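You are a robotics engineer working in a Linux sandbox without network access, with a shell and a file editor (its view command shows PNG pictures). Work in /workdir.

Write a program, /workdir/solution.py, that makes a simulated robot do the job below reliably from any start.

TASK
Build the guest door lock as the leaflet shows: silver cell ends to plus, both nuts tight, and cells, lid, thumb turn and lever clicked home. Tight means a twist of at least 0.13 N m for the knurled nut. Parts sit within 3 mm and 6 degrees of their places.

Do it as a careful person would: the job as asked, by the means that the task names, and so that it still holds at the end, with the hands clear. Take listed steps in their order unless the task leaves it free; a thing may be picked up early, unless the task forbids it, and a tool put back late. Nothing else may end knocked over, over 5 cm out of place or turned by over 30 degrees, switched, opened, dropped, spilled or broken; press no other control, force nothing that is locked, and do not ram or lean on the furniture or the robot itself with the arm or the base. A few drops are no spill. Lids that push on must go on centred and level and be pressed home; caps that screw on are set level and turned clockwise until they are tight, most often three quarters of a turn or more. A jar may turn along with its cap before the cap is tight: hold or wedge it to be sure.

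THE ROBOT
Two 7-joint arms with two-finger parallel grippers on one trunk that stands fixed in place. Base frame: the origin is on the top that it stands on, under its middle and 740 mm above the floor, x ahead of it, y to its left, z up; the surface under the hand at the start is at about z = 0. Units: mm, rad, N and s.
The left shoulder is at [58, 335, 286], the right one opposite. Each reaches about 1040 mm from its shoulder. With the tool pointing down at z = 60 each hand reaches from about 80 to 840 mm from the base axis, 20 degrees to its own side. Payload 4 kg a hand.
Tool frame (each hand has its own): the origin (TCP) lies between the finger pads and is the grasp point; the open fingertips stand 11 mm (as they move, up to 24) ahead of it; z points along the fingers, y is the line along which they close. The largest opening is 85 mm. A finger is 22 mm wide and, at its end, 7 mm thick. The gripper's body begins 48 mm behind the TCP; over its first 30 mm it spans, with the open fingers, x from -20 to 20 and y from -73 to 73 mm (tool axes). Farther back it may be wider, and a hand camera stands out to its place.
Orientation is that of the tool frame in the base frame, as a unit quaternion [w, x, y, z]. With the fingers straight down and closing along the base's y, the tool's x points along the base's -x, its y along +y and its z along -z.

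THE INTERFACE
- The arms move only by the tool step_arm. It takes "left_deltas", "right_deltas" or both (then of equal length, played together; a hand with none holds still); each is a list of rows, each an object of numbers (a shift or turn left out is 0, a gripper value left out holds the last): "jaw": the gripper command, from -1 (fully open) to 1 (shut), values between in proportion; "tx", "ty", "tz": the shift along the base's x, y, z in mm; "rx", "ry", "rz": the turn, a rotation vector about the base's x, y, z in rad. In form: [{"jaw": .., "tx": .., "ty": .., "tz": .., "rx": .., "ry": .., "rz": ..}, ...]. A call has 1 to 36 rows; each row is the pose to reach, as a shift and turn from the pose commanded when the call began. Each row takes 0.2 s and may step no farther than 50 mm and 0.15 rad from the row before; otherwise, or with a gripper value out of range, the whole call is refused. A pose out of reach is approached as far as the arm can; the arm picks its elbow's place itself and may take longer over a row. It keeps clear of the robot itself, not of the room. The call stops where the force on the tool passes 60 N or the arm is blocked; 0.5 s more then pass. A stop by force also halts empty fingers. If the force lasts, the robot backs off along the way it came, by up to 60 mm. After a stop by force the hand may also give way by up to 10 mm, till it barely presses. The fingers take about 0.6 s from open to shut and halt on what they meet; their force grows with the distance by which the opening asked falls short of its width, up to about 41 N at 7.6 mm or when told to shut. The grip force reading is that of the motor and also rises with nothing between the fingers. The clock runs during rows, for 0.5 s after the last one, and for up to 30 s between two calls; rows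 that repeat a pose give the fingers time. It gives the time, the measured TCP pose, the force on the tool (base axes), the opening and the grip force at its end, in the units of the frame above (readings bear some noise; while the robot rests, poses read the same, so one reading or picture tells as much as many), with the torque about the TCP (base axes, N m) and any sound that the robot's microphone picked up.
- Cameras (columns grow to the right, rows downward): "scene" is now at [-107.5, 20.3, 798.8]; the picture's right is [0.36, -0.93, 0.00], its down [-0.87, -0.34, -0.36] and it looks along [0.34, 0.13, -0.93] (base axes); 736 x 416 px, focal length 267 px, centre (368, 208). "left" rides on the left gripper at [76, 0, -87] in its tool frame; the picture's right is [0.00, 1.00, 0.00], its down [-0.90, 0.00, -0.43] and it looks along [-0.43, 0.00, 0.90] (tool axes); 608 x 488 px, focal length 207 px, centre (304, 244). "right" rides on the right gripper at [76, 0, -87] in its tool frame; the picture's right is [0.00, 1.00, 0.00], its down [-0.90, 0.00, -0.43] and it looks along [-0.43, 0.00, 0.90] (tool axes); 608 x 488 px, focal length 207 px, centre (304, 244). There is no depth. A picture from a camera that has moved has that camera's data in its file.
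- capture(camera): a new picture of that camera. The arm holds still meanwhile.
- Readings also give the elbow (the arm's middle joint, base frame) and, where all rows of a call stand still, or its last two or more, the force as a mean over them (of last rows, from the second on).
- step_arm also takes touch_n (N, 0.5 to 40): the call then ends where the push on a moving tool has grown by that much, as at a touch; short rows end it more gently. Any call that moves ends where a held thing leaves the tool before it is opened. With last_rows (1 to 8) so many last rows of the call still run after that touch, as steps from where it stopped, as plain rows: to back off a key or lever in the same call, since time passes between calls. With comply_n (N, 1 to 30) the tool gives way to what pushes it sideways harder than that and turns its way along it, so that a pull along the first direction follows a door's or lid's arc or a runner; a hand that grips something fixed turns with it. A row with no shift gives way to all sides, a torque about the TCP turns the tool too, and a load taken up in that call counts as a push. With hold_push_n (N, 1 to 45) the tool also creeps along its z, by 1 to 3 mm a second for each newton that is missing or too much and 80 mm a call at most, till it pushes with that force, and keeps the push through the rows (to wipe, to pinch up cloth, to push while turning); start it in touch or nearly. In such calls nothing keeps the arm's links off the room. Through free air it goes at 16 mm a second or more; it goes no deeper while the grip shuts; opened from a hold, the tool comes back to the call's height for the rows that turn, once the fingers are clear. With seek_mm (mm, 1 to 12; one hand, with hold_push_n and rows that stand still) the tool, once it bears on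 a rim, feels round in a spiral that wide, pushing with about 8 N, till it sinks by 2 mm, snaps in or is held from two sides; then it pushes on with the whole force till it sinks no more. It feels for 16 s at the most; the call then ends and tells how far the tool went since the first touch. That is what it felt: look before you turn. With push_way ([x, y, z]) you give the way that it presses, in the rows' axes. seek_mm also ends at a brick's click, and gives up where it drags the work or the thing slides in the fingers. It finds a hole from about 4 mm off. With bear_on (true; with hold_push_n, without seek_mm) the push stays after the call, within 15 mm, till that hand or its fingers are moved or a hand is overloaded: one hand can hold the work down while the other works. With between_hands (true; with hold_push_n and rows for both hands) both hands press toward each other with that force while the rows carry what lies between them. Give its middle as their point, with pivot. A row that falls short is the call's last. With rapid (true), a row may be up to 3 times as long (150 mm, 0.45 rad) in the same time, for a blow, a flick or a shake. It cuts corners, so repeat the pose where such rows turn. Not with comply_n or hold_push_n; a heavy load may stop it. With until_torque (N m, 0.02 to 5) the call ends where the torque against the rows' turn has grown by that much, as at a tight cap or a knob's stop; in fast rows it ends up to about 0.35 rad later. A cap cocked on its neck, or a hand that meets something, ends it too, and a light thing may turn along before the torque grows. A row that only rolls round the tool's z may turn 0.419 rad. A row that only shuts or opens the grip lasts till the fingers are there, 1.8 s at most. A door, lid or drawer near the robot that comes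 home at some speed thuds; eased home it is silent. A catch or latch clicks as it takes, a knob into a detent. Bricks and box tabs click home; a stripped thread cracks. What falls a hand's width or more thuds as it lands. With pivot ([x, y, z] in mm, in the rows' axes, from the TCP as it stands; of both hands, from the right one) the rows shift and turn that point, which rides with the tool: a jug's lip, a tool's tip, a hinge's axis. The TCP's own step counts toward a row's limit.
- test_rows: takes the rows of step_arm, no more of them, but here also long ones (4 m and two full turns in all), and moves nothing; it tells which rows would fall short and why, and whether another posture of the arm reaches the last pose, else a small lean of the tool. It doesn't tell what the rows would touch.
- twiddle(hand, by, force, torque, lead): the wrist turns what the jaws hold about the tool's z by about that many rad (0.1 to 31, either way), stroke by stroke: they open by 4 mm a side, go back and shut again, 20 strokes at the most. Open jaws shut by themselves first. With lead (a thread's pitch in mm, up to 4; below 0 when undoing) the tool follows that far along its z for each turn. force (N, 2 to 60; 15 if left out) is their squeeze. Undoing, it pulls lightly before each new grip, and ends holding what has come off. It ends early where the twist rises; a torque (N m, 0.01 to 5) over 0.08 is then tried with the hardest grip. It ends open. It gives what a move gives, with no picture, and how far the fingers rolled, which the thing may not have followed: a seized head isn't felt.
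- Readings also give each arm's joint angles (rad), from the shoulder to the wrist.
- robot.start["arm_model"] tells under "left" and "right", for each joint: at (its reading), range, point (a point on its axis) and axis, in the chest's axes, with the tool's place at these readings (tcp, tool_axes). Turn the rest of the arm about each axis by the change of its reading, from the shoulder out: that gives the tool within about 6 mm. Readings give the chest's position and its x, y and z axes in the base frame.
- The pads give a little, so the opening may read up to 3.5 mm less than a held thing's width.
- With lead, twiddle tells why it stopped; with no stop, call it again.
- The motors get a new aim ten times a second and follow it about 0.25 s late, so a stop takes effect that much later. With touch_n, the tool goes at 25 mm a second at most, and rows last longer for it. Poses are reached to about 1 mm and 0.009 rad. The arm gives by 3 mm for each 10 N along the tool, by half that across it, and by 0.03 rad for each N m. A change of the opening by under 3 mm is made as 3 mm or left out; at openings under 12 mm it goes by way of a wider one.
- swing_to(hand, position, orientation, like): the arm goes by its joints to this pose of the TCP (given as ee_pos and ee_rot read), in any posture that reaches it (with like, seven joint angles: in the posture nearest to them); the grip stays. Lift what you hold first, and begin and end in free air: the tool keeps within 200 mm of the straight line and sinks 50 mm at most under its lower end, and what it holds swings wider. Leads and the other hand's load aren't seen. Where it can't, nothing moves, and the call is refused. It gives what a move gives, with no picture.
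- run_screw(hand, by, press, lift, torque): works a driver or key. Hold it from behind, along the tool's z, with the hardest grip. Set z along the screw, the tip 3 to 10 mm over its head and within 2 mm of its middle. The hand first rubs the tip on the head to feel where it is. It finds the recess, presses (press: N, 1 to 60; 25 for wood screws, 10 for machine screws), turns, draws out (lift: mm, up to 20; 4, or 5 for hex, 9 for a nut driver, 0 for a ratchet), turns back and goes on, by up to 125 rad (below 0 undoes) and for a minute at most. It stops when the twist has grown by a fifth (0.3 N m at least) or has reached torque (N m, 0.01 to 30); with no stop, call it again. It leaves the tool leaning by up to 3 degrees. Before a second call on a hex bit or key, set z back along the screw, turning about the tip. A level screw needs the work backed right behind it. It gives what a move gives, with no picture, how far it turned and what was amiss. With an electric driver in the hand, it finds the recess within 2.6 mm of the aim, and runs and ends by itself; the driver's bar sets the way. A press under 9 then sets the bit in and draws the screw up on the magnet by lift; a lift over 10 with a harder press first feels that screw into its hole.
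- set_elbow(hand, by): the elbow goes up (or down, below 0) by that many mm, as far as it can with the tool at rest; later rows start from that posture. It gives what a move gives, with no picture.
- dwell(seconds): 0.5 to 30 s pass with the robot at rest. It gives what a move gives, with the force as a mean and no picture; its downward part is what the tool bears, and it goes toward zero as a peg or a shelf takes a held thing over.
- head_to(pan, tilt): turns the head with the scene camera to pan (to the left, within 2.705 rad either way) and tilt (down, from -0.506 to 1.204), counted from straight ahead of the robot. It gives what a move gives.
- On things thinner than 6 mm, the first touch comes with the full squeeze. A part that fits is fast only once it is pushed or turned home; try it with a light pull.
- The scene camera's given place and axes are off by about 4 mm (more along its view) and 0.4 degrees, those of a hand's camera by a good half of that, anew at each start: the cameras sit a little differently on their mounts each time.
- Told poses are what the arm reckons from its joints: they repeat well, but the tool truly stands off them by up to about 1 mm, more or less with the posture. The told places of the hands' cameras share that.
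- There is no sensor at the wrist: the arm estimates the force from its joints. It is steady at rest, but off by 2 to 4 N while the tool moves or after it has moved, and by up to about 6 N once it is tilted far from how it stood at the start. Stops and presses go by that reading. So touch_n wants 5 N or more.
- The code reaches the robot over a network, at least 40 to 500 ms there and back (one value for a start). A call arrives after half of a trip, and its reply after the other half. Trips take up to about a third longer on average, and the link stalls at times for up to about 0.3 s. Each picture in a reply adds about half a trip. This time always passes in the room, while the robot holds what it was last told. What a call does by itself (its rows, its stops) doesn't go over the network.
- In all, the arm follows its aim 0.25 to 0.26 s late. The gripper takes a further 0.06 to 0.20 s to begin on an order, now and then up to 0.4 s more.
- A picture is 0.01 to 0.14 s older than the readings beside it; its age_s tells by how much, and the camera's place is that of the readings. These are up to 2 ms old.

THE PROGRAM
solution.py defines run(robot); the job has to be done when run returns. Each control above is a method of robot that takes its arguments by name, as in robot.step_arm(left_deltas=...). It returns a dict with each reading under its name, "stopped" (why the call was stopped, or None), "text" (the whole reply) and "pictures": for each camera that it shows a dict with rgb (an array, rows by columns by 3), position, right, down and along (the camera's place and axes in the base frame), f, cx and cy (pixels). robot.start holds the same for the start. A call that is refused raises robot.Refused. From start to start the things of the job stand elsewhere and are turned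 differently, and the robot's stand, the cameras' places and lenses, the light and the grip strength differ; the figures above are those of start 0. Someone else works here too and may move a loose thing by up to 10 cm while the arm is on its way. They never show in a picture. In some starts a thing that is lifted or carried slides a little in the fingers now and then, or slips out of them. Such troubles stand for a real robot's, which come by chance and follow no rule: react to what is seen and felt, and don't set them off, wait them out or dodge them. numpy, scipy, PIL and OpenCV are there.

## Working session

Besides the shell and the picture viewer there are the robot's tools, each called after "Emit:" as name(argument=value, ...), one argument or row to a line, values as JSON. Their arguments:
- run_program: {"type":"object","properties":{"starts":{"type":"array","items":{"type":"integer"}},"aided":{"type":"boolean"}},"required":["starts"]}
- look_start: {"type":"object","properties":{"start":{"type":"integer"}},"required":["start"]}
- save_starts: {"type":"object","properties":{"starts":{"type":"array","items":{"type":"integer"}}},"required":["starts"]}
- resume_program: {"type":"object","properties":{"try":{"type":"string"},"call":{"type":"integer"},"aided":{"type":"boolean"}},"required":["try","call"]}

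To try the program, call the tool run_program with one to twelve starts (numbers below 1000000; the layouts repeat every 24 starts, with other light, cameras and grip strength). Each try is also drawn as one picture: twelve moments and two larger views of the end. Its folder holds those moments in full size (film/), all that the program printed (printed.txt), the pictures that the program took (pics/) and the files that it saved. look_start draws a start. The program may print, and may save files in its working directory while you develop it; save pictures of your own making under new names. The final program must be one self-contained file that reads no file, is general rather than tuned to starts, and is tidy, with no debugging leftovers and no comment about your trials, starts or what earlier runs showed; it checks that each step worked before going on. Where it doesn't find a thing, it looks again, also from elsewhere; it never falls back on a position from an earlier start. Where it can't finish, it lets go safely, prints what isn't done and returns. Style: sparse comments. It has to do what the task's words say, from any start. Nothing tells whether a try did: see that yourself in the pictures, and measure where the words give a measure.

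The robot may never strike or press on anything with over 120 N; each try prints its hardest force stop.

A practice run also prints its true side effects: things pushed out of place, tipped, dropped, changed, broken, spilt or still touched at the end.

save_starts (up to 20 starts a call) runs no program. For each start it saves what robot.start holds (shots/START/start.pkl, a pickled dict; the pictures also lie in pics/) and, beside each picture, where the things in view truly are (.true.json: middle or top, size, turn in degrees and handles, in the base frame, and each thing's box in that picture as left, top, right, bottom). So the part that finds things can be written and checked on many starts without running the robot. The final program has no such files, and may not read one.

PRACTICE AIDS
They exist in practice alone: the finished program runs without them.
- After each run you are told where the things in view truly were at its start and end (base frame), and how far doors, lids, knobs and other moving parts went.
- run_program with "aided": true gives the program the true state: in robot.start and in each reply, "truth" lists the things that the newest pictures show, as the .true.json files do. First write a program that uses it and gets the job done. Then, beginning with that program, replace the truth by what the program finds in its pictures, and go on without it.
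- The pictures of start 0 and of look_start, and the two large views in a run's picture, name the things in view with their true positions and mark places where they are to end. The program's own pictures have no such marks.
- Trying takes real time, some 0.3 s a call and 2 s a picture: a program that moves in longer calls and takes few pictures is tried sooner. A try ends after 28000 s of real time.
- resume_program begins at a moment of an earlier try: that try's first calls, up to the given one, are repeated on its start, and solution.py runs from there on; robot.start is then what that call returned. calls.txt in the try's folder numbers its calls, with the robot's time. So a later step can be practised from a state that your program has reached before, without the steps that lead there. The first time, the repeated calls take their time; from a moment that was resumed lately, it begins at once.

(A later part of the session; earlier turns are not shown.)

```bash
cd /workdir; for s in 170 172 175; do echo == $s; grep '^##' runs/021_start$s/trace.txt | grep -v joints | cut -c1-230 | tail -70 | head -70; done
```

```text
== 170
##   in hand [-0.2  -0.01  0.2  -0.02 -0.01  0.  ] [0.51, 0.51] TRUE[0.3 0.1 1.3] yaw68.0 tilt0 z[110.0, 124.0]
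##   heights [13.  13.  14.8 15.  14.6 13.1 14.5 13.5 13.6 15.2 15.4 14.9 12.9 13.  15.7 14.8] [ 2.11 -1.27] [-0.9  0.2  3.4]
##   again
##   in hand [-0.28 -0.14 -0.11  0.01 -0.    0.  ] [0.33, 0.46] TRUE[-0.4 -0.5  6. ] yaw82.0 tilt0 z[115.0, 129.0]
##   heights [13.29 13.39 14.39 14.99 14.59 13.39 14.59 13.29 13.49 15.69 14.59 14.99 13.19 14.69 15.49 15.09] [ 1.7  -1.29] [0.3 0.3 2.9]
##   again
## nut: it does not go in
## look near [ 477.5  -452.5     6.65]
##   found nut [ 480.14 -451.02    6.64] up [-0. -0.  1.] [0.84 0.43 0.01] TRUE[-0.1  0.   0.4] yaw68.0 tilt0 z[0.0, 14.0]
##   closer nut [ 480.22 -450.81    6.57] up [-0. -0.  1.] [0.87 0.46 0.  ] TRUE[-0.2 -0.2  0.4] yaw68.0 tilt0 z[0.0, 14.0]
## plan nut direct right 1.8 lean 0.00 0.00 31.6 [ 480.22 -450.81   26.97] [ 294.83 -365.87  113.22] TRUE[-0.2 -0.2  0.4] yaw68.0 tilt0 z[0.0, 14.0]
##   confirm nut 1.38 [0.84 0.54 0.  ] [ 0.19 -0.34 -0.01 -0.  ] [1.4] TRUE[-0.  -0.5  0.4] yaw68.0 tilt0 z[0.0, 14.0]
##   at [ 0.37 -0.17 -0.04  0.    0.   -0.01]
##   in hand [-0.39  0.07 -0.18 -0.02 -0.   -0.  ] [0.46, 0.46] TRUE[0.4 0.  0.1] yaw7.0 tilt0 z[109.0, 123.0]
##   heights [13.71 13.61 13.41 14.71 13.61 13.71 14.21 13.41 14.81 15.11 14.81 14.11 13.31 15.51 15.11 13.51] [ 0.87 -1.78] [-0.1  0.   1.2]
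##   again
##   in hand [-0.02 -0.07  0.02  0.01 -0.01  0.  ] [0.35, 0.43] TRUE[-0.7  0.7  5.1] yaw8.0 tilt0 z[114.0, 128.0]
##   heights [13.57 13.57 14.97 14.87 13.47 13.37 13.77 13.57 15.07 15.67 14.87 13.57 13.87 14.87 15.67 13.77] [ 1.18 -1.64] [-0.2 -0.1  2.5]
##   again
## nut: it does not go in
## look near [ 527.5  -352.5     6.65]
##   found nut [ 528.41 -349.93    6.65] up [ 0. -0.  1.] [0.87 0.62 0.01] TRUE[-0.4 -1.1  0.3] yaw24.0 tilt0 z[0.0, 14.0]
##   closer nut [ 528.39 -350.33    6.56] up [-0. -0.  1.] [0.9  0.59 0.01] TRUE[-0.4 -0.7  0.4] yaw24.0 tilt0 z[0.0, 14.0]
## plan nut direct right 1.8 lean 0.00 0.00 31.6 [ 528.39 -350.33   26.96] [ 294.83 -365.87  113.22] TRUE[-0.4 -0.7  0.4] yaw24.0 tilt0 z[0.0, 14.0]
##   confirm nut 1.25 [0.84 0.43 0.01] [-0.57 -0.1  -0.01  0.  ] [1.25] TRUE[-0.8 -0.2  0.5] yaw24.0 tilt0 z[0.0, 14.0]
##   at [-0.04 -0.07  0.34  0.   -0.   -0.  ]
##   in hand [-0.53 -0.16  0.05  0.02 -0.01 -0.  ] [0.49, 0.61] TRUE[0.1 0.5 0.6] yaw-7.0 tilt0 z[109.0, 123.0]
##   heights [13.34 13.44 14.34 13.44 13.24 13.24 13.54 13.14 15.44 14.94 13.44 13.34 14.94 15.94 13.34 13.34] [ 0.82 -0.9 ] [-0.4 -0.2  2.7]
##   again
##   in hand [ 0.15  0.   -5.28  0.02 -8.54  0.  ] [0.18, 0.43] TRUE[-0.1  0.8  0.3] yaw-22.0 tilt1 z[114.0, 128.0]
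##   in hand [ 0.1   0.06 -0.34  0.    0.04 -0.  ] [0.52, 0.55] TRUE[ 0.3 -0.1 -0.2] yaw-22.0 tilt9 z[108.0, 125.0]
## nut: the arm falls short
## look near [ 417.5  -132.25    6.65]
##   found nut [ 417.34 -132.5     6.63] up [ 0. -0.  1.] [0.87 0.57 0.01] TRUE[ 0.7 -0.5  0.4] yaw-23.0 tilt0 z[0.0, 14.0]
##   closer nut [ 417.93 -132.65    6.53] up [-0. -0.  1.] [0.9  0.52 0.01] TRUE[ 0.1 -0.4  0.5] yaw-23.0 tilt0 z[0.0, 14.0]
## plan nut direct right 1.9 lean 0.00 0.00 31.6 [ 417.93 -132.65   26.93] [ 294.83 -365.87  113.22] TRUE[ 0.1 -0.4  0.5] yaw-23.0 tilt0 z[0.0, 14.0]
##   confirm nut 1.37 [0.84 0.54 0.  ] [-0.51 -0.13 -0.01  0.  ] [1.36] TRUE[ 0.6 -0.2  0.5] yaw-23.0 tilt0 z[0.0, 14.0]
##   at [ 0.68 -0.58 -0.48  0.    0.    0.01]
##   in hand [ 0.   -0.17  0.09  0.02  0.    0.  ] [0.48, 0.58] TRUE[0.5 0.  1.5] yaw-143.0 tilt0 z[110.0, 124.0]
##   heights [12.45 12.55 14.25 12.55 12.95 14.15 12.95 12.65 14.55 13.45 12.65 14.15 14.95 12.85 13.25 12.65] [ 3.02 -1.97] [-2.1 -0.2  3.1]
##   again
##   in hand [-0.02 -0.23 -5.25 -0.   -9.78  0.01] [0.2, 0.44] TRUE[-0.4 -0.1  1.5] yaw-142.0 tilt0 z[116.0, 130.0]
##   in hand [ 0.12  0.05 -0.2  -0.04  0.04 -0.  ] [0.41, 0.42] TRUE[-0.5 -0.1  1. ] yaw-143.0 tilt10 z[107.0, 125.0]
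## nut: the arm falls short
## look near [ 417.5  -132.21    6.65]
##   found nut [ 417.24 -133.39    6.63] up [ 0. -0.  1.] [0.87 0.61 0.01] TRUE[ 0.8 -0.6  0.4] yaw-111.0 tilt0 z[0.0, 14.0]
##   closer nut [ 417.36 -133.55    6.69] up [ 0. -0.  1.] [0.89 0.57 0.01] TRUE[ 0.6 -0.4  0.3] yaw-111.0 tilt0 z[0.0, 14.0]
## plan nut direct right 2.2 lean 0.00 0.00 31.6 [ 417.36 -133.55   27.1 ] [ 294.83 -365.87  113.22] TRUE[ 0.6 -0.4  0.3] yaw-111.0 tilt0 z[0.0, 14.0]
##   confirm nut 1.42 [0.86 0.57 0.01] [ 0.52  0.02 -0.01 -0.  ] [1.42] TRUE[ 0.1 -0.5  0.3] yaw-111.0 tilt0 z[0.0, 14.0]
##   at [ 0.41 -0.03  0.18 -0.    0.   -0.  ]
##   in hand [-0.73 -0.05 -0.33  0.01 -0.01  0.  ] [0.61, 0.61] TRUE[0.6 0.4 0.2] yaw98.0 tilt0 z[109.0, 123.0]
##   heights [13.43 13.33 13.23 13.43 15.33 13.23 13.43 13.03 13.63 13.23 15.33 15.33 15.23 13.23 13.23 14.73] [ 1.92 -1.62] [ 0.2 -0.2  3.1]
##   again
##   in hand [ 0.29  0.03 -5.14 -0.02  7.85  0.  ] [0.15, 0.62] TRUE[-0.4 -0.7  1. ] yaw97.0 tilt0 z[115.0, 129.0]
##   in hand [ 0.02  0.03  0.01  0.01  0.   -0.  ] [0.61, 0.61] TRUE[-0.3  0.5  0.9] yaw97.0 tilt8 z[108.0, 125.0]
## nut: the arm falls short
## look near [ 477.34 -452.66    6.65]
##   found nut [ 476.84 -453.45    8.73] up [ 1. -0.  0.] [0.82 0.48 0.01] TRUE[ 0.2  0.5 -1.7] yaw113.0 tilt0 z[0.0, 14.0]
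##   closer nut [ 476.6  -452.58    6.63] up [ 0. -0.  1.] [0.88 0.51 0.  ] TRUE[ 0.4 -0.4  0.4] yaw113.0 tilt0 z[0.0, 14.0]
## plan nut direct right 2.1 lean 0.00 0.00 31.6 [ 476.6  -452.58   27.04] [ 294.83 -365.87  113.22] TRUE[ 0.4 -0.4  0.4] yaw113.0 tilt0 z[0.0, 14.0]
##   confirm nut 1.39 [0.85 0.54 0.  ] [-0.05 -0.41 -0.01  0.  ] [1.39] TRUE[-0.  -0.4  0.4] yaw113.0 tilt0 z[0.0, 14.0]
##   at [0.13 0.19 0.42 0.   0.   0.  ]
##   in hand [-0.45  0.05 -0.48  0.01  0.01 -0.  ] [0.56, 0.6] TRUE[0.5 0.3 0.6] yaw173.0 tilt0 z[110.0, 124.0]
##   heights [14.02 14.22 15.82 15.82 14.22 14.32 14.12 14.22 14.22 16.32 15.92 15.62 14.12 14.22 16.12 14.52] [ 2.63 -2.15] [-0.5  0.4  2.3]
##   again
##   in hand [-2.08 -0.2  -0.52  0.   -0.02  0.02] [0.54, 0.65] TRUE[-1.8  1.5  4.2] yaw172.0 tilt0 z[113.0, 127.0]
##   heights [14.36 14.66 16.76 15.86 16.06 14.46 14.36 14.26 16.56 16.26 16.66 15.96 14.76 14.36 14.66 16.06] [ 1.74 -2.35] [-1.1  0.9  3.9]
##   again
## nut: it does not go in
## Stopped the nut could not be fitted
== 172
## missing [] weak []
## plan cassette direct left 2.0 lean 0.00 0.00 54 [366.28  35.57  27.17] [245.09 101.26  92.18] TRUE[-0.3  0.4  0.8] yaw160.0 tilt0 z[0.0, 14.0]
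##   confirm cassette 1.38 [0.81 0.62 0.05] [-0.21  0.01 -0.01 -0.  ] [1.35] TRUE[-0.5  0.5  0.8] yaw160.0 tilt0 z[0.0, 14.0]
##   at [ 0.12 -0.05  0.06 -0.   -0.    0.  ]
##   in hand [-0.87 -0.01  0.04 -0.05 -0.02 -0.15] [0.61, 0.61] TRUE[ 0.  -0.1  0.6] yaw90.0 tilt0 z[83.0, 97.0]
##   heights [ 2.88 -0.22] [-0.01  0.92] [ 0.5 -2.4  0.3]
##   seated [ 0.34  0.66  1.46  2.38  0.14 -0.11] support 0.68 TRUE[-0.1  0.7  0.8] yaw90.0 tilt0 z[65.0, 79.0]
## plan spindle direct left 0.2 lean 0.00 0.00 22 [415.51 288.26  80.17] [245.09 101.26 118.9 ] TRUE[ 0.5 -0.3  0.5] yaw-88.0 tilt0 z[6.0, 76.0]
##   confirm block 1.62 [0.93 0.7  0.01] [ 0.34 -0.1  -0.04  0.  ] [1.61] TRUE[ 0.5 -0.6  0.6] yaw-88.0 tilt0 z[0.0, 26.0]
##   at [-0.22  0.54 -0.37 -0.01 -0.   -0.  ]
##   in hand [-0.13 -0.08  0.42  0.16 -0.4  -0.01] [0.53, 0.61] TRUE[ 0.1 -0.9  1. ] yaw-90.0 tilt1 z[93.0, 163.0]
##   heights [-0.23 -0.23] [0.22 0.21] [-0.8 -2.2  0.2]
##   seated [ 0.24  0.25  0.07  0.66 -0.1  -0.2 ] support 0.45 TRUE[-0.1  0.7  0.8] yaw-90.0 tilt0 z[45.0, 115.0]
## plan tailpiece direct left 0.2 lean 0.00 0.00 20 [417.49 238.64  68.05] [245.09  57.26 106.82] TRUE[-0.5 -0.6  0.6] yaw-88.0 tilt0 z[6.0, 62.0]
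##   confirm block 1.65 [0.92 0.73 0.  ] [-0.26  0.49 -0.08  0.01] [1.63] TRUE[-0.  -0.4  0.7] yaw-88.0 tilt0 z[0.0, 26.0]
##   at [-0.04  0.12 -0.03 -0.   -0.    0.  ]
##   in hand [ 0.68 -0.06  0.2   0.16  0.06 -0.01] [0.74, 0.74] TRUE[-0.3  0.1  1.3] yaw-90.0 tilt0 z[79.0, 135.0]
##   heights [0.09 0.09] [0.53 0.03] [-0.2 -2.   0.3]
##   seated [ 0.05 -0.11  0.12  0.55  0.33  1.62] support 0.58 TRUE[-0.1  0.7  0.8] yaw-90.0 tilt0 z[45.0, 101.0]
## plan holder direct right 3.2 lean 0.00 0.00 58 [248.54 307.69  26.79] [245.07 -92.74  91.41] TRUE[-0.   0.4  0.6] yaw178.0 tilt0 z[0.0, 14.0]
##   confirm holder 1.44 [0.92 0.52 0.  ] [ 0.23 -0.25 -0.11 -0.01] [1.52] TRUE[0.2 0.1 0.7] yaw178.0 tilt0 z[0.0, 14.0]
##   at [ 0.65 -3.36 -4.32  0.01  0.    0.  ]
## holder: the fingers met something
## look near [250.81 307.86   6.27]
##   found holder [299.63 341.15   5.95] up [ 0.  0. -1.] [0.92 0.61 0.  ] TRUE[ 0.4 -0.1  1.1] yaw-179.0 tilt0 z[0.0, 14.0]
##   closer holder [299.8  341.23   4.46] up [-0.  0. -1.] [0.92 0.59 0.  ] TRUE[ 0.2 -0.2  2.5] yaw-179.0 tilt0 z[0.0, 14.0]
## plan holder detour left 42.6 lean 0.00 0.00 58 [315.3  341.54  23.47] [373.46 628.46  26.31] TRUE[ 0.2 -0.2  2.5] yaw-179.0 tilt0 z[0.0, 14.0]
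##   confirm holder 1.65 [0.93 0.75 0.03] [ 1.41  0.32  0.29 -0.  ] [1.57] TRUE[ 1.6 -0.5  2.8] yaw-179.0 tilt0 z[0.0, 14.0]
##   at [-0.09  0.14 -0.42 -0.   -0.    0.  ]
## plan holder detour left 39.1 lean 0.00 0.00 58 [360.73 615.73  23.81] [360.73 615.73  24.31] TRUE[2.5 1.5 0.2] yaw-135.0 tilt0 z[0.0, 14.0]
##   confirm holder 1.57 [0.88 0.69 0.  ] [-3.08 -0.24  0.39 -0.  ] [1.6] TRUE[ 0.2 -0.5  0.6] yaw-135.0 tilt0 z[0.0, 14.0]
##   at [ 0.05  0.26  0.82 -0.   -0.    0.  ]
## plan holder detour left 39.1 lean 0.00 0.00 58 [360.73 615.73  23.81] [360.73 615.73  24.31] TRUE[-0.5 -0.5  0.2] yaw-135.0 tilt0 z[0.0, 14.0]
##   confirm holder 1.59 [0.91 0.68 0.01] [-0.58 -0.14  0.33 -0.  ] [1.6] TRUE[-1.  -0.8  0.5] yaw-135.0 tilt0 z[0.0, 14.0]
##   at [-0.41 -0.64  0.58  0.   -0.   -0.  ]
## plan holder detour left 39.1 lean 0.00 0.00 58 [360.73 615.73  23.81] [360.73 615.73  24.31] TRUE[-0.5 -0.5  0.2] yaw-135.0 tilt0 z[0.0, 14.0]
##   confirm holder 1.56 [0.89 0.67 0.  ] [ 0.7  -0.12  0.38  0.  ] [1.58] TRUE[-0.1  0.1  0.6] yaw-135.0 tilt0 z[0.0, 14.0]
##   at [-0.27  0.25  0.13 -0.    0.    0.  ]
## plan holder detour left 39.1 lean 0.00 0.00 58 [360.73 615.73  23.81] [360.73 615.73  24.31] TRUE[-0.5 -0.5  0.2] yaw-135.0 tilt0 z[0.0, 14.0]
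##   confirm holder 1.61 [0.9  0.71 0.  ] [-0.57 -0.16  0.37 -0.  ] [1.63] TRUE[-1.  -0.8  0.6] yaw-135.0 tilt0 z[0.0, 14.0]
##   at [ 0.65 -0.3   0.14 -0.   -0.    0.  ]
## plan holder detour left 39.1 lean 0.00 0.00 58 [360.73 615.73  23.81] [360.73 615.73  24.31] TRUE[-0.5 -0.5  0.2] yaw-135.0 tilt0 z[0.0, 14.0]
##   confirm holder 1.58 [0.92 0.67 0.01] [-0.07 -0.38  0.26 -0.01] [1.6] TRUE[-0.8 -0.3  0.5] yaw-135.0 tilt0 z[0.0, 14.0]
##   at [-0.47  0.1   0.15  0.   -0.   -0.  ]
## plan holder detour left 39.1 lean 0.00 0.00 58 [360.73 615.73  23.81] [360.73 615.73  24.31] TRUE[-1.5  0.5  0.2] yaw-135.0 tilt0 z[0.0, 14.0]
##   confirm holder 1.52 [0.89 0.63 0.  ] [0.68 1.29 0.38 0.  ] [1.57] TRUE[-0.1  0.1  0.6] yaw-135.0 tilt0 z[0.0, 14.0]
##   at [ 0.21 -0.12  0.23 -0.   -0.01 -0.  ]
## plan holder detour left 39.1 lean 0.00 0.00 58 [360.73 615.73  23.81] [360.73 615.73  24.31] TRUE[ 1.5 -0.5  0.2] yaw-135.0 tilt0 z[0.0, 14.0]
##   confirm holder 1.58 [0.88 0.7  0.01] [-1.13 -1.05  0.31 -0.01] [1.59] TRUE[-0.  -0.6  0.5] yaw-135.0 tilt0 z[0.0, 14.0]
##   at [-0.18  0.21  0.2  -0.    0.    0.  ]
## plan holder detour left 39.1 lean 0.00 0.00 58 [360.73 615.73  23.81] [360.73 615.73  24.31] TRUE[ 0.5 -0.5  0.2] yaw-135.0 tilt0 z[0.0, 14.0]
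##   confirm holder 1.56 [0.9  0.67 0.01] [-0.67 -0.36  0.3   0.  ] [1.57] TRUE[-0.2 -0.7  0.5] yaw-135.0 tilt0 z[0.0, 14.0]
##   at [-0.36  0.56 -0.59 -0.01  0.   -0.  ]
## plan holder detour left 39.1 lean 0.00 0.00 58 [360.73 615.73  23.81] [360.73 615.73  24.31] TRUE[ 0.5 -0.5  0.2] yaw-135.0 tilt0 z[0.0, 14.0]
##   confirm holder 1.6 [0.87 0.73 0.  ] [-0.61 -0.05  0.27  0.  ] [1.6] TRUE[ 0.  -0.9  0.5] yaw-135.0 tilt0 z[0.0, 14.0]
##   at [-0.09 -0.47 -0.56  0.   -0.    0.  ]
## plan holder detour left 39.1 lean 0.00 0.00 58 [360.73 615.73  23.81] [360.73 615.73  24.31] TRUE[-0.5 -1.5  0.2] yaw-135.0 tilt0 z[0.0, 14.0]
##   confirm holder 1.59 [0.88 0.72 0.01] [ 0.57 -0.29  0.37 -0.01] [1.61] TRUE[-0.3 -0.9  0.6] yaw-135.0 tilt0 z[0.0, 14.0]
##   at [-0.61 -0.03 -0.16  0.01  0.   -0.  ]
## plan holder detour left 39.2 lean 0.00 0.00 58 [360.73 615.73  23.81] [360.73 615.73  24.31] TRUE[ 0.5 -1.5  0.2] yaw-135.0 tilt0 z[0.0, 14.0]
##   confirm holder 1.54 [0.9  0.65 0.01] [ 0.62 -0.93  0.38  0.  ] [1.6] TRUE[ 0.3 -0.4  0.6] yaw-135.0 tilt0 z[0.0, 14.0]
##   at [ 0.15  0.34  0.53 -0.   -0.   -0.  ]
## holder: it slipped out
## look near [362.24 616.94  31.53]
##   found holder [363.2  617.68   6.77] up [-0. -0.  1.] [0.95 0.76 0.  ] TRUE[0.8 0.3 0.2] yaw-132.0 tilt0 z[0.0, 14.0]
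##   closer holder [362.91 617.41   4.99] up [-0. -0. -1.] [0.95 0.72 0.  ] TRUE[1.1 0.6 2. ] yaw-132.0 tilt0 z[0.0, 14.0]
## plan holder detour left 40.7 lean 0.00 0.00 58 [361.25 615.55  24.  ] [400.73 -30.73  26.31] TRUE[1.1 0.6 2. ] yaw-132.0 tilt0 z[0.0, 14.0]
##   confirm holder 1.58 [0.92 0.67 0.01] [ 0.13 -0.04  0.27  0.  ] [1.59] TRUE[1.1 0.7 2.3] yaw-132.0 tilt0 z[0.0, 14.0]
##   at [ 0.16 -0.39 -0.17  0.   -0.   -0.01]
## Stopped the holder could not be fitted
== 175
##   seated [ 0.05 -0.12 -0.7  -0.63 -1.02 -0.57] support 0.55 TRUE[-0.6  0.5  0.5] yaw-91.0 tilt0 z[65.0, 79.0]
## plan cover direct right 4.0 lean 0.26 0.26 70 [ 324.67 -345.25   25.07] [245.66 -65.09  86.15] TRUE[-0.   0.3  0.4] yaw-6.0 tilt0 z[0.0, 26.0]
##   confirm cover 1.77 [0.93 0.85 0.01] [ 0.88 -0.25  0.26 -0.  ] [1.15] TRUE[-0.9  0.7  0.1] yaw-6.0 tilt0 z[0.0, 26.0]
##   at [ 0.45  0.05  0.95 -0.01  0.   -0.  ]
##   in hand [-0.2  -0.01 -0.04 -0.    0.05  0.1 ] [0.6, 0.6] TRUE[-0.3 -0.4 -0.2] yaw-91.0 tilt0 z[128.0, 155.0]
##   heights [ 0.48 -0.62] [0.63 0.3 ] [ 0.8  1.4 -1.1]
##   seated [ 0.11  0.52  0.4   0.22 -0.22  0.02] support 0.87 TRUE[-0.7  0.3  0.3] yaw-90.0 tilt0 z[61.0, 87.0]
## plan thumb turn direct right 1.2 lean 0.00 0.00 26.2 [ 281.35 -617.04   32.41] [245.68 -42.98 119.29] TRUE[-0.3  0.   0.2] yaw-147.0 tilt0 z[0.0, 22.0]
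##   confirm thumb turn 1.55 [0.89 0.67 0.  ] [-1.17 -0.53 -0.09  0.01] [1.55] TRUE[0.3 1.1 0.3] yaw-147.0 tilt0 z[0.0, 22.0]
##   at [-0.13 -0.06 -0.18  0.    0.   -0.  ]
##   in hand [ 0.23 -0.06  0.03 -0.01 -0.04 -0.03] [0.56, 0.68] TRUE[-0.2 -1.   0.2] yaw90.0 tilt0 z[114.0, 136.0]
##   heights [1.34 1.34] [-0.31  1.38] [1.  1.5 2.4]
##   seated [ 0.21  0.17 -1.21  0.37  1.53 -0.2 ] support 0.62 TRUE[-0.7  1.   2.3] yaw90.0 tilt0 z[89.0, 111.0]
##   click 30 0.2 ['heard: snap']
## plan lever detour right 28.6 lean 0.23 0.23 26.5 [370.14 -84.35  28.82] [338.92 172.26  29.28] TRUE[ 0.9 -0.4 -0.5] yaw-118.0 tilt90 z[-4.0, 26.0]
##   confirm lever 1.56 [0.87 0.72 0.02] [-0.07 -3.16  0.49  0.  ] [1.66] TRUE[-1.3 -2.9 -0.5] yaw-118.0 tilt90 z[-4.0, 26.0]
##   at [-0.18 -0.15  0.49 -0.   -0.   -0.  ]
## plan lever handover left 6.7 lean 0.03 0.26 26.5 [337.58 122.72  28.04] [269.18   1.   142.28] TRUE[-0.5 -2.5 -0.5] yaw-91.0 tilt90 z[-4.0, 26.0]
##   confirm lever 1.52 [0.92 0.61 0.01] [-0.03  1.83 -1.25  0.  ] [1.52] TRUE[ 0.9 -0.7 -0.4] yaw-91.0 tilt90 z[-4.0, 26.0]
##   at [-0.18 -0.17  0.07 -0.   -0.    0.  ]
## lever: it slipped out
## look near [338.85  59.26 108.68]
##   found lever [239.83 121.15  22.25] up [ 0. -0. -1.] [0.85 0.61 0.  ] TRUE[ 1.2 -0.2  0.7] yaw89.0 tilt179 z[-1.0, 46.0]
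##   closer lever [241.54 120.47  22.75] up [ 0. -0. -1.] [0.86 0.51 0.01] TRUE[-0.5  0.5  0.2] yaw89.0 tilt179 z[-1.0, 46.0]
## lever: there is no way to take it
## look near [241.54 120.47  22.75]
##   found lever [241.65 122.24  22.43] up [-0. -0. -1.] [0.85 0.45 0.01] TRUE[-0.7 -1.2  0.6] yaw89.0 tilt179 z[-1.0, 46.0]
##   closer lever [241.74 121.57  22.74] up [-0. -0. -1.] [0.87 0.41 0.01] TRUE[-0.7 -0.6  0.3] yaw89.0 tilt179 z[-1.0, 46.0]
## lever: there is no way to take it
## look near [241.74 121.57  22.74]
##   found lever [241.66 122.47  22.45] up [-0. -0. -1.] [0.83 0.47 0.01] TRUE[-0.7 -1.5  0.6] yaw89.0 tilt179 z[-1.0, 46.0]
##   closer lever [241.4  122.07  22.53] up [-0. -0. -1.] [0.85 0.42 0.01] TRUE[-0.4 -1.1  0.5] yaw89.0 tilt179 z[-1.0, 46.0]
## lever: there is no way to take it
## look near [241.4  122.07  22.53]
##   found lever [241.73 122.35  22.43] up [ 0. -0. -1.] [0.84 0.44 0.01] TRUE[-0.7 -1.3  0.6] yaw89.0 tilt179 z[-1.0, 46.0]
##   closer lever [241.81 121.94  22.65] up [-0. -0. -1.] [0.85 0.4  0.01] TRUE[-0.8 -0.9  0.3] yaw89.0 tilt179 z[-1.0, 46.0]
## lever: there is no way to take it
## look near [241.81 121.94  22.65]
##   found lever [241.51 122.25  22.45] up [-0. -0. -1.] [0.82 0.46 0.01] TRUE[-0.5 -1.2  0.5] yaw89.0 tilt179 z[-1.0, 46.0]
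##   closer lever [241.64 121.8   22.56] up [ 0. -0. -1.] [0.84 0.38 0.01] TRUE[-0.6 -0.8  0.4] yaw89.0 tilt179 z[-1.0, 46.0]
## lever: there is no way to take it
## look near [241.64 121.8   22.56]
##   found lever [241.61 122.34  22.41] up [-0. -0. -1.] [0.85 0.46 0.01] TRUE[-0.6 -1.3  0.6] yaw89.0 tilt179 z[-1.0, 46.0]
##   closer lever [241.7  121.83  22.62] up [-0. -0. -1.] [0.86 0.38 0.01] TRUE[-0.7 -0.8  0.4] yaw89.0 tilt179 z[-1.0, 46.0]
## lever: there is no way to take it
## look near [241.7  121.83  22.62]
##   found lever [241.78 122.3   22.43] up [-0. -0. -1.] [0.82 0.43 0.01] TRUE[-0.8 -1.3  0.6] yaw89.0 tilt179 z[-1.0, 46.0]
##   closer lever [241.83 121.55  22.68] up [-0. -0. -1.] [0.85 0.38 0.01] TRUE[-0.8 -0.6  0.3] yaw89.0 tilt179 z[-1.0, 46.0]
## lever: there is no way to take it
## look near [241.83 121.55  22.68]
##   found lever [241.41 122.14  22.38] up [-0. -0. -1.] [0.83 0.43 0.01] TRUE[-0.4 -1.1  0.6] yaw89.0 tilt179 z[-1.0, 46.0]
##   closer lever [241.7  121.63  22.6 ] up [-0. -0. -1.] [0.86 0.42 0.01] TRUE[-0.7 -0.6  0.4] yaw89.0 tilt179 z[-1.0, 46.0]
## lever: there is no way to take it
## look near [241.7  121.63  22.6 ]
##   found lever [241.86 121.36  22.45] up [ 0. -0. -1.] [0.88 0.48 0.01] TRUE[-0.9 -0.4  0.6] yaw89.0 tilt179 z[-1.0, 46.0]
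##   closer lever [241.49 122.34  22.57] up [-0. -0. -1.] [0.85 0.42 0.01] TRUE[-0.5 -1.3  0.4] yaw89.0 tilt179 z[-1.0, 46.0]
## lever: there is no way to take it
## look near [241.49 122.34  22.57]
##   found lever [241.98 122.6   22.48] up [-0. -0. -1.] [0.83 0.46 0.01] TRUE[-1.  -1.6  0.5] yaw89.0 tilt179 z[-1.0, 46.0]
##   closer lever [241.58 121.9   22.6 ] up [-0. -0. -1.] [0.86 0.39 0.01] TRUE[-0.6 -0.9  0.4] yaw89.0 tilt179 z[-1.0, 46.0]
## lever: there is no way to take it
## look near [241.58 121.9   22.6 ]
##   found lever [241.76 122.29  22.45] up [-0. -0. -1.] [0.84 0.44 0.01] TRUE[-0.8 -1.3  0.5] yaw89.0 tilt179 z[-1.0, 46.0]
##   closer lever [241.8  121.54  22.8 ] up [-0. -0. -1.] [0.86 0.4  0.01] TRUE[-0.8 -0.5  0.2] yaw89.0 tilt179 z[-1.0, 46.0]
## lever: there is no way to take it
## look near [241.8  121.54  22.8 ]
##   found lever [241.87 122.91  22.45] up [-0. -0. -1.] [0.82 0.45 0.01] TRUE[-0.9 -1.9  0.6] yaw89.0 tilt179 z[-1.0, 46.0]
##   closer lever [241.9  122.16  22.67] up [-0. -0. -1.] [0.85 0.4  0.01] TRUE[-0.9 -1.2  0.3] yaw89.0 tilt179 z[-1.0, 46.0]
## lever: there is no way to take it
## Stopped the lever could not be fitted
```

```bash
cd /workdir; free -m; nproc; grep -n "UNDO" -B32 -A22 runs/021_start170/trace.txt | grep -v joints | cut -c1-330
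```

```text
               total        used        free      shared  buff/cache   available
Mem:            3984         348        3421          13         441        3636
Swap:              0           0           0
2
147-##   nut the twist at the wrist rose to the torque asked for 38.483999999999995
148-119 t496.4 twidd r {'by': -5.2, 'force': 20, 'torque': 0.3, 'lead': -0.8} p[296.2, -366.1, 116.9] F[-1.0, 1.1, 1.0] w25.9 g0.1 ey-390.1 fingers rolled: -5.201 | strokes: 2
150-120 t497.5 set_e r {'by': 200} p[296.2, -366.1, 116.9] F[-1.0, 1.2, 0.9] w25.9 g0.0 ey-390.1 right hand out of reach, approached as far as the arm can: row 1
152-121 t533.6 twidd r {'by': -5.2, 'force': 20, 'torque': 0.3, 'lead': -0.8} p[295.5, -366.3, 118.2] F[-0.3, 0.6, 0.7] w25.9 g0.1 ey-534.0 fingers rolled: -5.201 | strokes: 3
154-122 t537.2 set_e r {'by': 200} p[295.5, -366.3, 118.3] F[-1.3, 1.1, 0.8] w25.9 g0.1 ey-423.1 right hand out of reach, approached as far as the arm can: row 1
156-123 t564.2 twidd r {'by': -5.2, 'force': 20, 'torque': 0.3, 'lead': -0.8} p[295.6, -366.0, 119.0] F[-0.7, 0.2, -0.1] w25.9 g0.2 ey-651.0 fingers rolled: -5.201 | strokes: 3
158-124 t566.1 set_e r {'by': 200} p[295.6, -366.2, 119.1] F[-0.9, 1.0, 0.3] w25.9 g0.0 ey-613.0 right hand out of reach, approached as far as the arm can: row 1
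160-125 t601.7 twidd r {'by': -5.2, 'force': 20, 'torque': 0.3, 'lead': -0.8} p[295.2, -366.0, 120.0] F[-1.4, 2.0, 1.1] w25.5 g0.1 ey-579.0 fingers rolled: -5.201 | strokes: 3
162-126 t605.2 set_e r {'by': 200} p[295.2, -365.9, 120.1] F[-1.0, 1.3, 0.8] w25.9 g0.0 ey-390.0 right hand out of reach, approached as far as the arm can: row 1
164-127 t641.5 twidd r {'by': -5.2, 'force': 20, 'torque': 0.3, 'lead': -0.8} p[295.3, -365.9, 121.3] F[-0.8, 0.6, 0.5] w25.9 g0.1 ey-550.0 fingers rolled: -5.201 | strokes: 3
166-128 t644.4 set_e r {'by': 200} p[295.4, -366.0, 121.4] F[-0.8, 0.4, 0.7] w25.9 g0.0 ey-420.9 right hand out of reach, approached as far as the arm can: row 1
168-129 t671.9 twidd r {'by': -5.2, 'force': 20, 'torque': 0.3, 'lead': -0.8} p[295.1, -366.3, 122.8] F[0.5, 1.8, 0.4] w25.9 g0.0 ey-661.0 fingers rolled: -5.201 | strokes: 3
170-130 t673.7 set_e r {'by': 200} p[295.1, -366.4, 122.9] F[0.0, 1.4, 0.5] w25.9 g0.0 ey-590.8 right hand out of reach, approached as far as the arm can: row 1
172-131 t709.5 twidd r {'by': -5.2, 'force': 20, 'torque': 0.3, 'lead': -0.8} p[295.2, -365.7, 123.8] F[0.2, 1.5, 1.2] w25.9 g0.0 ey-595.0 fingers rolled: -5.201 | strokes: 3
174-132 t712.6 set_e r {'by': 200} p[295.3, -365.6, 123.8] F[-0.3, 1.1, 0.9] w25.9 g0.1 ey-418.0 right hand out of reach, approached as far as the arm can: row 1
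176-133 t734.1 twidd r {'by': -5.2, 'force': 20, 'torque': 0.3, 'lead': -0.8} p[295.4, -366.3, 129.7] F[-0.5, -0.2, -0.5] w16.6 g33.1 ey-667.9 fingers rolled: -4.538 | strokes: 2 | stopped: it has come off its thread and is still held
178:## UNDO ('it has come off its thread and is still held', 40.94499999999999) 16.6
179-##   again
180-134 t735.7 step_ r {'touch_n': 20} p[295.5, -366.6, 136.6] F[-0.7, -0.3, 0.4] w16.6 g32.5 ey-672.0 
181-135 capture right #23
182-##   in hand [ 0.34  0.27  4.87 -0.12 -6.18  0.  ] [0.13, 0.5] TRUE[0.6 0.3 0. ] yaw-46.0 tilt2 z[103.0, 118.0]
183-136 t738.4 step_ r  p[296.7, -362.3, 141.2] F[-0.8, -0.3, 0.3] w16.6 g32.8 ey-639.0 
184-137 capture right #24
185-##   in hand [ 0.15  0.   -0.24 -0.05  0.03 -0.  ] [0.49, 0.5] TRUE[ 1.1 -0.1 -0. ] yaw-53.0 tilt6 z[107.0, 124.0]
186-138 t740.9 step_ r  p[297.1, -363.4, 131.0] F[-1.6, 0.4, 2.9] w16.6 g33.2 ey-640.0 
187-139 t742.7 step_ r {'touch_n': 7} p[296.6, -363.4, 125.1] F[-0.3, -0.1, 2.1] w16.6 g32.6 ey-640.0 stopped in row 5 (right hand): TOUCH
188-140 t744.2 step_ r {'touch_n': 12} p[295.9, -364.0, 124.3] F[-0.2, 0.6, 1.5] w16.3 g32.6 ey-640.1 stopped in row 3 (right hand): TOUCH
189-##   heights [7.12 6.32] [-0.85 -0.79] [-0.2  0.6  1.5]
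190-141 t755.9 twidd r {'by': 5.2, 'force': 20, 'torque': 0.2, 'lead': 0.8} p[295.9, -364.0, 124.5] F[-0.7, 0.8, 1.7] w25.9 g0.0 ey-355.1 fingers rolled: 5.201 | strokes: 2
192-142 t757.4 set_e r {'by': 200} p[295.9, -364.0, 124.6] F[-0.7, 0.9, 1.7] w25.9 g0.0 ey-355.1 right hand out of reach, approached as far as the arm can: row 1
194-143 t776.2 twidd r {'by': 5.2, 'force': 20, 'torque': 0.2, 'lead': 0.8} p[296.5, -363.0, 129.1] F[0.8, 1.3, 0.9] w0.0 g22.8 ey-335.9 fingers rolled: 1.641 | strokes: 2 | stopped: the grip shut on nothing
196-##   nut the grip shut on nothing 6.842
197-144 t778.1 step_ r  p[296.4, -363.0, 129.1] F[0.5, 1.5, 0.5] w30.0 g0.1 ey-335.9 
198-145 t779.9 step_ r  p[296.5, -363.0, 154.0] F[-0.6, -0.1, 0.2] w30.0 g0.2 ey-336.1 
199-## nut: it does not sit right
200-## look near [ 293.93 -366.79   99.63]
```

```bash
cd /workdir; grep -n "UNDO" -B10 -A12 runs/021_start173/trace.txt | cut -c1-330; for s in 174 176 178 179; do grep -h "UNDO\|  nut \|## nut" runs/021_start$s/trace.txt | cut -c1-200; done
```

```text
191-##     joints [ 1.49  0.26  1.1   2.51 -0.41  0.55 -1.94] [  78.8 -218.8  691. ]
192-156 t581.0 twidd r {'by': 5.2, 'force': 20, 'torque': 0.2, 'lead': 0.8} p[244.7, -215.7, 112.5] F[2.1, 1.5, 0.4] w25.6 g0.1 ey23.0 fingers rolled: 5.201 | strokes: 3
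193-##     joints [ 1.63  0.98  1.93  2.52 -0.94  1.27 -3.05] [ 53.9  23.  515. ] 36.407
194-157 t582.0 set_e r {'by': 200} p[244.7, -215.7, 112.5] F[2.2, 1.6, 0.3] w25.6 g0.1 ey23.0 right hand out of reach, approached as far as the arm can: row 1
195-##     joints [ 1.63  0.98  1.93  2.52 -0.94  1.27 -3.05] [ 53.9  23.  515. ]
196-158 t604.7 twidd r {'by': 5.2, 'force': 20, 'torque': 0.2, 'lead': 0.8} p[244.9, -215.9, 112.3] F[1.7, 1.8, -0.8] w25.6 g0.1 ey-94.0 fingers rolled: 1.274 | strokes: 3 | stopped: the twist at the wrist rose to the torque asked for
197-##     joints [ 1.69  0.58  1.61  2.52 -0.81  0.84 -1.77] [ 44.9 -94.  634.1] 37.681
198-##   nut the twist at the wrist rose to the torque asked for 37.681
199-159 t617.2 twidd r {'by': -5.2, 'force': 20, 'torque': 0.3, 'lead': -0.8} p[245.1, -215.8, 112.2] F[3.5, 1.1, -0.7] w25.6 g0.0 ey-108.9 fingers rolled: -0.14 | strokes: 2 | stopped: the twist at the wrist rose to the torque asked for
200-##     joints [ 1.68  0.54  1.57  2.52 -0.78  0.79 -1.65] [  48.9 -108.9  644. ] 0.14
201:## UNDO ('the twist at the wrist rose to the torque asked for', 0.14) 25.6
202-160 t618.5 step_ r  p[245.1, -215.8, 112.2] F[3.5, 1.2, -0.6] w25.6 g0.1 ey-108.9 
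203-161 t620.3 step_ r  p[245.0, -215.8, 137.7] F[2.0, 2.7, -0.9] w25.6 g0.0 ey-120.8 
204-## plan nut direct right 1.3 lean 0.00 0.00 31.6 [ 357.12 -338.5    27.01] [245.23 -59.36 113.6 ] TRUE[-0.1 -0.5  0.4] yaw47.0 tilt0 z[0.0, 14.0]
205-162 t622.6 step_ r  p[244.5, -215.9, 209.5] F[1.7, 1.0, -1.9] w25.6 g0.0 ey-130.0 
206-163 t629.0 swing r  p[356.9, -338.6, 210.4] F[1.4, 0.6, -2.2] w25.6 g0.0 ey-334.2 
207-164 t630.8 step_ r  p[357.4, -337.9, 91.2] F[2.9, 0.2, -0.1] w85.2 g0.0 ey-340.2 
208-165 capture right #30
209-##   confirm nut 1.12 [0.71 0.41 0.01] [-0.07  1.17 -0.01  0.  ] [1.23] TRUE[-0.2  0.7  0.4] yaw47.0 tilt0 z[0.0, 14.0]
210-166 t633.9 step_ r  p[357.3, -340.3, 90.9] F[1.4, 0.9, -1.1] w31.6 g0.1 ey-341.1 
211-167 t637.2 step_ r {'touch_n': 9} p[356.7, -340.0, 26.7] F[1.3, 1.5, 0.0] w31.6 g0.1 ey-342.8 
212-##   at [-0.5   0.33  0.3  -0.   -0.    0.  ]
213-168 t639.2 step_ r  p[356.9, -340.0, 26.9] F[1.4, 1.5, 0.0] w18.0 g40.7 ey-342.8 
##   nut the twist at the wrist rose to the torque asked for 37.821
## UNDO ('it has come off its thread and is still held', 40.247) 16.8
## nut: the arm falls short
##   nut the twist at the wrist rose to the torque asked for 38.291999999999994
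##   nut the twist at the wrist rose to the torque asked for 38.309
##   nut the twist at the wrist rose to the torque asked for 37.57599999999999
## UNDO ('it has come off its thread and is still held', 39.549) 16.8
## nut: the arm falls short
##   nut the twist at the wrist rose to the torque asked for 37.699
##   nut the twist at the wrist rose to the torque asked for 37.767999999999994
##   nut the twist at the wrist rose to the torque asked for 38.029999999999994
## UNDO ('it has come off its thread and is still held', 40.596) 16.8
## nut: it does not sit in the fingers as it should
##   nut the twist at the wrist rose to the torque asked for 37.645999999999994
##   nut the twist at the wrist rose to the torque asked for 38.257
##   nut the twist at the wrist rose to the torque asked for 37.507
## UNDO ('it has come off its thread and is still held', 41.119) 16.3
##   nut the twist at the wrist rose to the torque asked for 38.205
##   nut the twist at the wrist rose to the torque asked for 38.205
```

```bash
cd /workdir; sed -n 200,260p runs/021_start170/trace.txt | grep -v joints | cut -c1-260; grep -n "^##" runs/021_start170/trace.txt | sed -n 1,30p | grep -v joints| cut -c1-200
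```

```text
## look near [ 293.93 -366.79   99.63]
146 t781.2 step_ r  p[295.3, -362.7, 209.7] F[-1.2, 0.7, -0.8] w30.0 g0.1 ey-335.1 
147 t784.0 swing r  p[327.2, -344.0, 209.8] F[-0.8, 0.1, 1.3] w30.0 g0.0 ey-336.0 
148 t785.4 step_ r  p[326.7, -343.9, 170.3] F[0.3, 0.3, 2.5] w85.1 g0.1 ey-337.1 
149 capture right #25
150 t786.9 step_ r  p[326.8, -343.9, 210.2] F[0.0, 0.9, -0.8] w85.1 g0.2 ey-336.2 
151 t797.6 swing r  p[261.4, -388.9, 210.3] F[0.0, 1.5, 0.6] w85.1 g0.1 ey-323.9 
152 t799.5 step_ r  p[259.8, -389.8, 169.5] F[-0.9, 0.3, 1.9] w85.1 g0.1 ey-332.8 
153 capture right #26
## plan nut direct right 1.4 lean 0.00 0.00 31.6 [ 262.72 -702.19   27.15] [ 294.83 -365.87  113.22] TRUE[0.3 0.2 0.3] yaw75.0 tilt0 z[0.0, 14.0]
154 t805.0 step_ r  p[259.8, -389.8, 210.2] F[-0.7, 1.2, 0.1] w85.1 g0.0 ey-323.1 
155 t808.1 swing r  p[262.3, -702.5, 209.9] F[0.5, 0.4, 1.1] w85.1 g0.1 ey-465.1 
156 t809.9 step_ r  p[262.8, -701.6, 91.5] F[-1.2, 1.6, 1.3] w85.1 g0.1 ey-527.1 
157 capture right #27
##   confirm nut 1.41 [0.81 0.63 0.03] [-0.41 -0.58 -0.01 -0.  ] [1.41] TRUE[-0.1 -0.4  0.3] yaw75.0 tilt0 z[0.0, 14.0]
158 t812.7 step_ r  p[263.8, -701.8, 91.0] F[-2.0, 1.2, 0.9] w31.1 g0.1 ey-526.0 
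159 t816.2 step_ r {'touch_n': 9} p[262.6, -701.1, 27.0] F[-0.9, 0.4, 2.7] w31.1 g0.1 ey-565.9 
##   at [-0.54 -0.51  0.14 -0.   -0.   -0.  ]
160 t817.9 step_ r  p[262.5, -701.1, 26.9] F[-0.9, 0.4, 2.7] w16.6 g32.7 ey-565.9 
161 t821.5 step_ r  p[335.8, -523.0, 104.7] F[1.0, -0.4, 1.3] w16.6 g32.3 ey-424.0 
162 t825.6 swing r  p[335.7, -523.3, 104.3] F[-0.2, 1.1, 1.3] w16.6 g32.3 ey-426.8 
163 t829.0 step_ r  p[294.6, -365.8, 136.1] F[0.5, 0.2, 0.0] w16.6 g33.0 ey-346.0 
164 capture right #28
##   in hand [-0.74  0.15 -0.13 -0.    0.    0.  ] [0.6, 0.56] TRUE[ 0.1 -0.4  0.2] yaw128.0 tilt0 z[109.0, 123.0]
165 t831.2 step_ r  p[294.6, -365.7, 131.3] F[-4.1, 0.8, 16.2] w16.6 g32.9 ey-347.2 
166 t832.5 step_ r  p[294.7, -366.3, 128.2] F[-3.0, 3.0, 19.7] w16.3 g32.9 ey-349.0 
167 t833.5 step_ r  p[294.7, -365.8, 126.3] F[-1.9, 1.5, 22.4] w16.3 g32.4 ey-348.0 
168 t834.8 step_ r {'touch_n': 7} p[294.7, -365.7, 126.4] F[0.4, 1.2, 3.3] w16.3 g32.0 ey-348.0 stopped in row 2 (right hand): TOUCH
169 t836.3 step_ r {'touch_n': 12} p[294.8, -365.8, 126.5] F[0.5, 1.3, 3.1] w16.3 g32.5 ey-347.9 stopped in row 3 (right hand): TOUCH
170 t837.5 step_ r  p[295.1, -366.1, 129.1] F[-0.3, 1.0, 0.5] w16.3 g32.4 ey-347.9 
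171 t839.0 step_ r {'touch_n': 10} p[294.6, -366.7, 126.7] F[-0.7, 1.6, 2.3] w16.3 g32.9 ey-349.0 stopped in row 4 (right hand): TOUCH
172 t840.2 step_ r  p[296.2, -364.7, 129.6] F[-0.9, 0.0, 0.0] w16.3 g32.5 ey-348.0 
173 t842.2 step_ r {'touch_n': 10} p[295.9, -364.5, 126.4] F[-0.7, 0.1, 3.2] w16.3 g32.6 ey-349.0 stopped in row 4 (right hand): TOUCH
174 t843.5 step_ r  p[294.1, -364.4, 129.3] F[-0.7, 0.6, 0.4] w16.3 g32.8 ey-347.1 
175 t845.1 step_ r {'touch_n': 10} p[294.9, -365.1, 126.4] F[0.7, 0.6, 1.8] w16.3 g33.3 ey-347.0 stopped in row 4 (right hand): TOUCH
176 t846.3 step_ r  p[292.4, -366.2, 129.7] F[-1.3, 1.9, 0.1] w16.3 g32.8 ey-347.9 
177 t847.8 step_ r {'touch_n': 10} p[293.0, -366.4, 128.1] F[0.4, 0.5, 0.9] w16.3 g33.0 ey-348.9 stopped in row 3 (right hand): TOUCH
178 t849.0 step_ r  p[292.5, -366.6, 130.5] F[-0.5, 1.2, -0.6] w16.3 g32.5 ey-347.9 
179 t850.7 step_ r {'touch_n': 10} p[293.9, -367.1, 126.5] F[1.5, 2.3, 1.8] w16.3 g32.6 ey-349.1 stopped in row 4 (right hand): TOUCH
180 t851.9 step_ r  p[294.3, -366.7, 129.6] F[-0.7, 1.3, -1.0] w16.3 g33.0 ey-348.1 
181 t853.6 step_ r {'touch_n': 10} p[294.5, -366.8, 126.5] F[-0.7, 0.9, 2.2] w16.3 g33.0 ey-349.0 stopped in row 4 (right hand): TOUCH
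182 t854.8 step_ r  p[296.8, -365.5, 129.7] F[-1.5, 0.4, 0.7] w16.3 g32.9 ey-348.1 
183 t856.3 step_ r {'touch_n': 10} p[296.7, -365.6, 128.2] F[-0.9, 0.4, 2.8] w16.3 g32.4 ey-348.0 stopped in row 4 (right hand): TOUCH
184 t857.6 step_ r  p[297.1, -364.7, 131.1] F[-1.0, 0.3, -0.3] w16.3 g32.6 ey-348.1 
185 t859.3 step_ r {'touch_n': 10} p[295.7, -364.4, 126.7] F[-0.6, 0.8, 1.0] w16.3 g33.2 ey-348.9 stopped in row 4 (right hand): TOUCH
186 t860.5 step_ r  p[296.1, -363.4, 129.1] F[-1.1, -0.2, -0.4] w16.3 g32.7 ey-348.1 
187 t862.0 step_ r {'touch_n': 10} p[296.4, -363.5, 126.4] F[-0.9, 0.3, 1.3] w16.3 g32.8 ey-348.9 stopped in row 3 (right hand): TOUCH
188 t863.5 step_ r  p[293.1, -364.4, 129.4] F[0.6, 0.4, -0.4] w16.3 g32.4 ey-346.9 
189 t865.1 step_ r {'touch_n': 10} p[295.2, -364.6, 126.3] F[1.7, -0.2, 1.3] w16.3 g32.5 ey-348.1 stopped in row 4 (right hand): TOUCH
190 t866.7 step_ r  p[289.5, -364.2, 129.4] F[1.0, 1.5, 0.8] w16.3 g33.1 ey-348.2 
191 t868.2 step_ r {'touch_n': 10} p[290.1, -364.2, 129.0] F[-0.3, 1.8, 2.2] w16.3 g33.1 ey-347.8 stopped in row 3 (right hand): TOUCH
192 t869.6 step_ r  p[291.1, -367.1, 131.8] F[0.4, 1.7, 1.2] w16.3 g32.7 ey-348.0 
193 t871.3 step_ r {'touch_n': 10} p[293.5, -368.1, 126.5] F[1.2, 0.4, 2.4] w16.3 g33.1 ey-349.0 stopped in row 4 (right hand): TOUCH
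194 t872.6 step_ r  p[290.8, -366.7, 129.3] F[0.7, 0.4, 0.5] w16.3 g32.7 ey-348.1 
195 t874.1 step_ r {'touch_n': 10} p[293.5, -367.7, 126.8] F[1.0, 0.2, 2.9] w16.3 g32.7 ey-349.0 stopped in row 4 (right hand): TOUCH
196 t875.6 step_ r  p[293.1, -367.8, 129.2] F[-0.9, 1.5, 0.6] w16.3 g33.2 ey-349.1 
197 t877.2 step_ r {'touch_n': 10} p[293.4, -368.1, 126.5] F[0.0, 1.5, 2.6] w16.3 g32.6 ey-349.9 stopped in row 4 (right hand): TOUCH
198 t878.6 step_ r  p[296.6, -367.7, 129.2] F[-0.9, 1.5, 0.9] w16.3 g33.1 ey-348.8 
199 t880.1 step_ r {'touch_n': 10} p[296.4, -367.8, 128.4] F[-0.8, 1.4, 1.8] w16.3 g33.3 ey-350.2 stopped in row 3 (right hand): TOUCH
##   heights [13.24 13.34 13.54 13.24 13.24 14.94 13.34 13.34 15.04 13.54 13.24 13.14 15.84 13.34 13.64 13.34] [ 1.89 -1.81] [-0.8  1.4  1.8]
##   again
65:## door [ 294.83 -350.27    0.16] -89.9977886822946 0.7285168225151558 [-1.47  0.71  2.14 -0.13  0.36 -1.24] [1.92 0.43 1.3  1.15 2.99 2.05]
66:## missing [] weak []
67:## plan cover direct right 3.3 lean 0.00 0.00 70 [ 383.65 -618.44   25.26] [ 294.83 -312.17   86.03] TRUE[-0.1 -0.1  0.6] yaw-10.0 tilt0 z[0.0, 26.0]
72:##   confirm cover 1.82 [0.96 0.86 0.01] [0.25 0.36 0.25 0.  ] [1.82] TRUE[-0.4 -0.4  0.3] yaw-10.0 tilt0 z[0.0, 26.0]
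75:##   at [ 0.22 -0.67  0.1  -0.    0.   -0.  ]
81:##   in hand [-0.15 -0.02 -0.44  0.13 -0.4   0.04] [0.46, 0.46] TRUE[ 0.6  0.2 -0.2] yaw-90.0 tilt1 z[128.0, 156.0]
86:##   heights [ 0.44 -2.46] [-0.26  0.64] [0.1 0.2 1.2]
94:##   seated [-0.99 -0.34  0.64 -0.05 -0.2   0.03] support 0.83 TRUE[0.2 1.2 0.8] yaw-90.0 tilt0 z[61.0, 87.0]
95:## plan nut direct right 1.4 lean 0.00 0.00 31.6 [ 577.35 -659.73   26.99] [ 294.83 -365.87  113.22] TRUE[ 0.6 -0.3  0.4] yaw123.0 tilt0 z[0.0, 14.0]
101:##   confirm nut 1.27 [0.72 0.55 0.01] [-0.39  0.98 -0.01  0.  ] [1.27] TRUE[-0.2  0.4  0.4] yaw123.0 tilt0 z[0.0, 14.0]
104:##   at [-0.32 -0.09  0.17  0.01  0.   -0.  ]
110:##   in hand [-0.06  0.03 -0.1  -0.03  0.    0.  ] [0.43, 0.45] TRUE[0.3 0.1 0.8] yaw153.0 tilt0 z[109.0, 123.0]
116:##   heights [5.25 5.25] [-0.09  0.1 ] [0.1 1.9 1.3]
147:##   nut the twist at the wrist rose to the torque asked for 38.483999999999995
```

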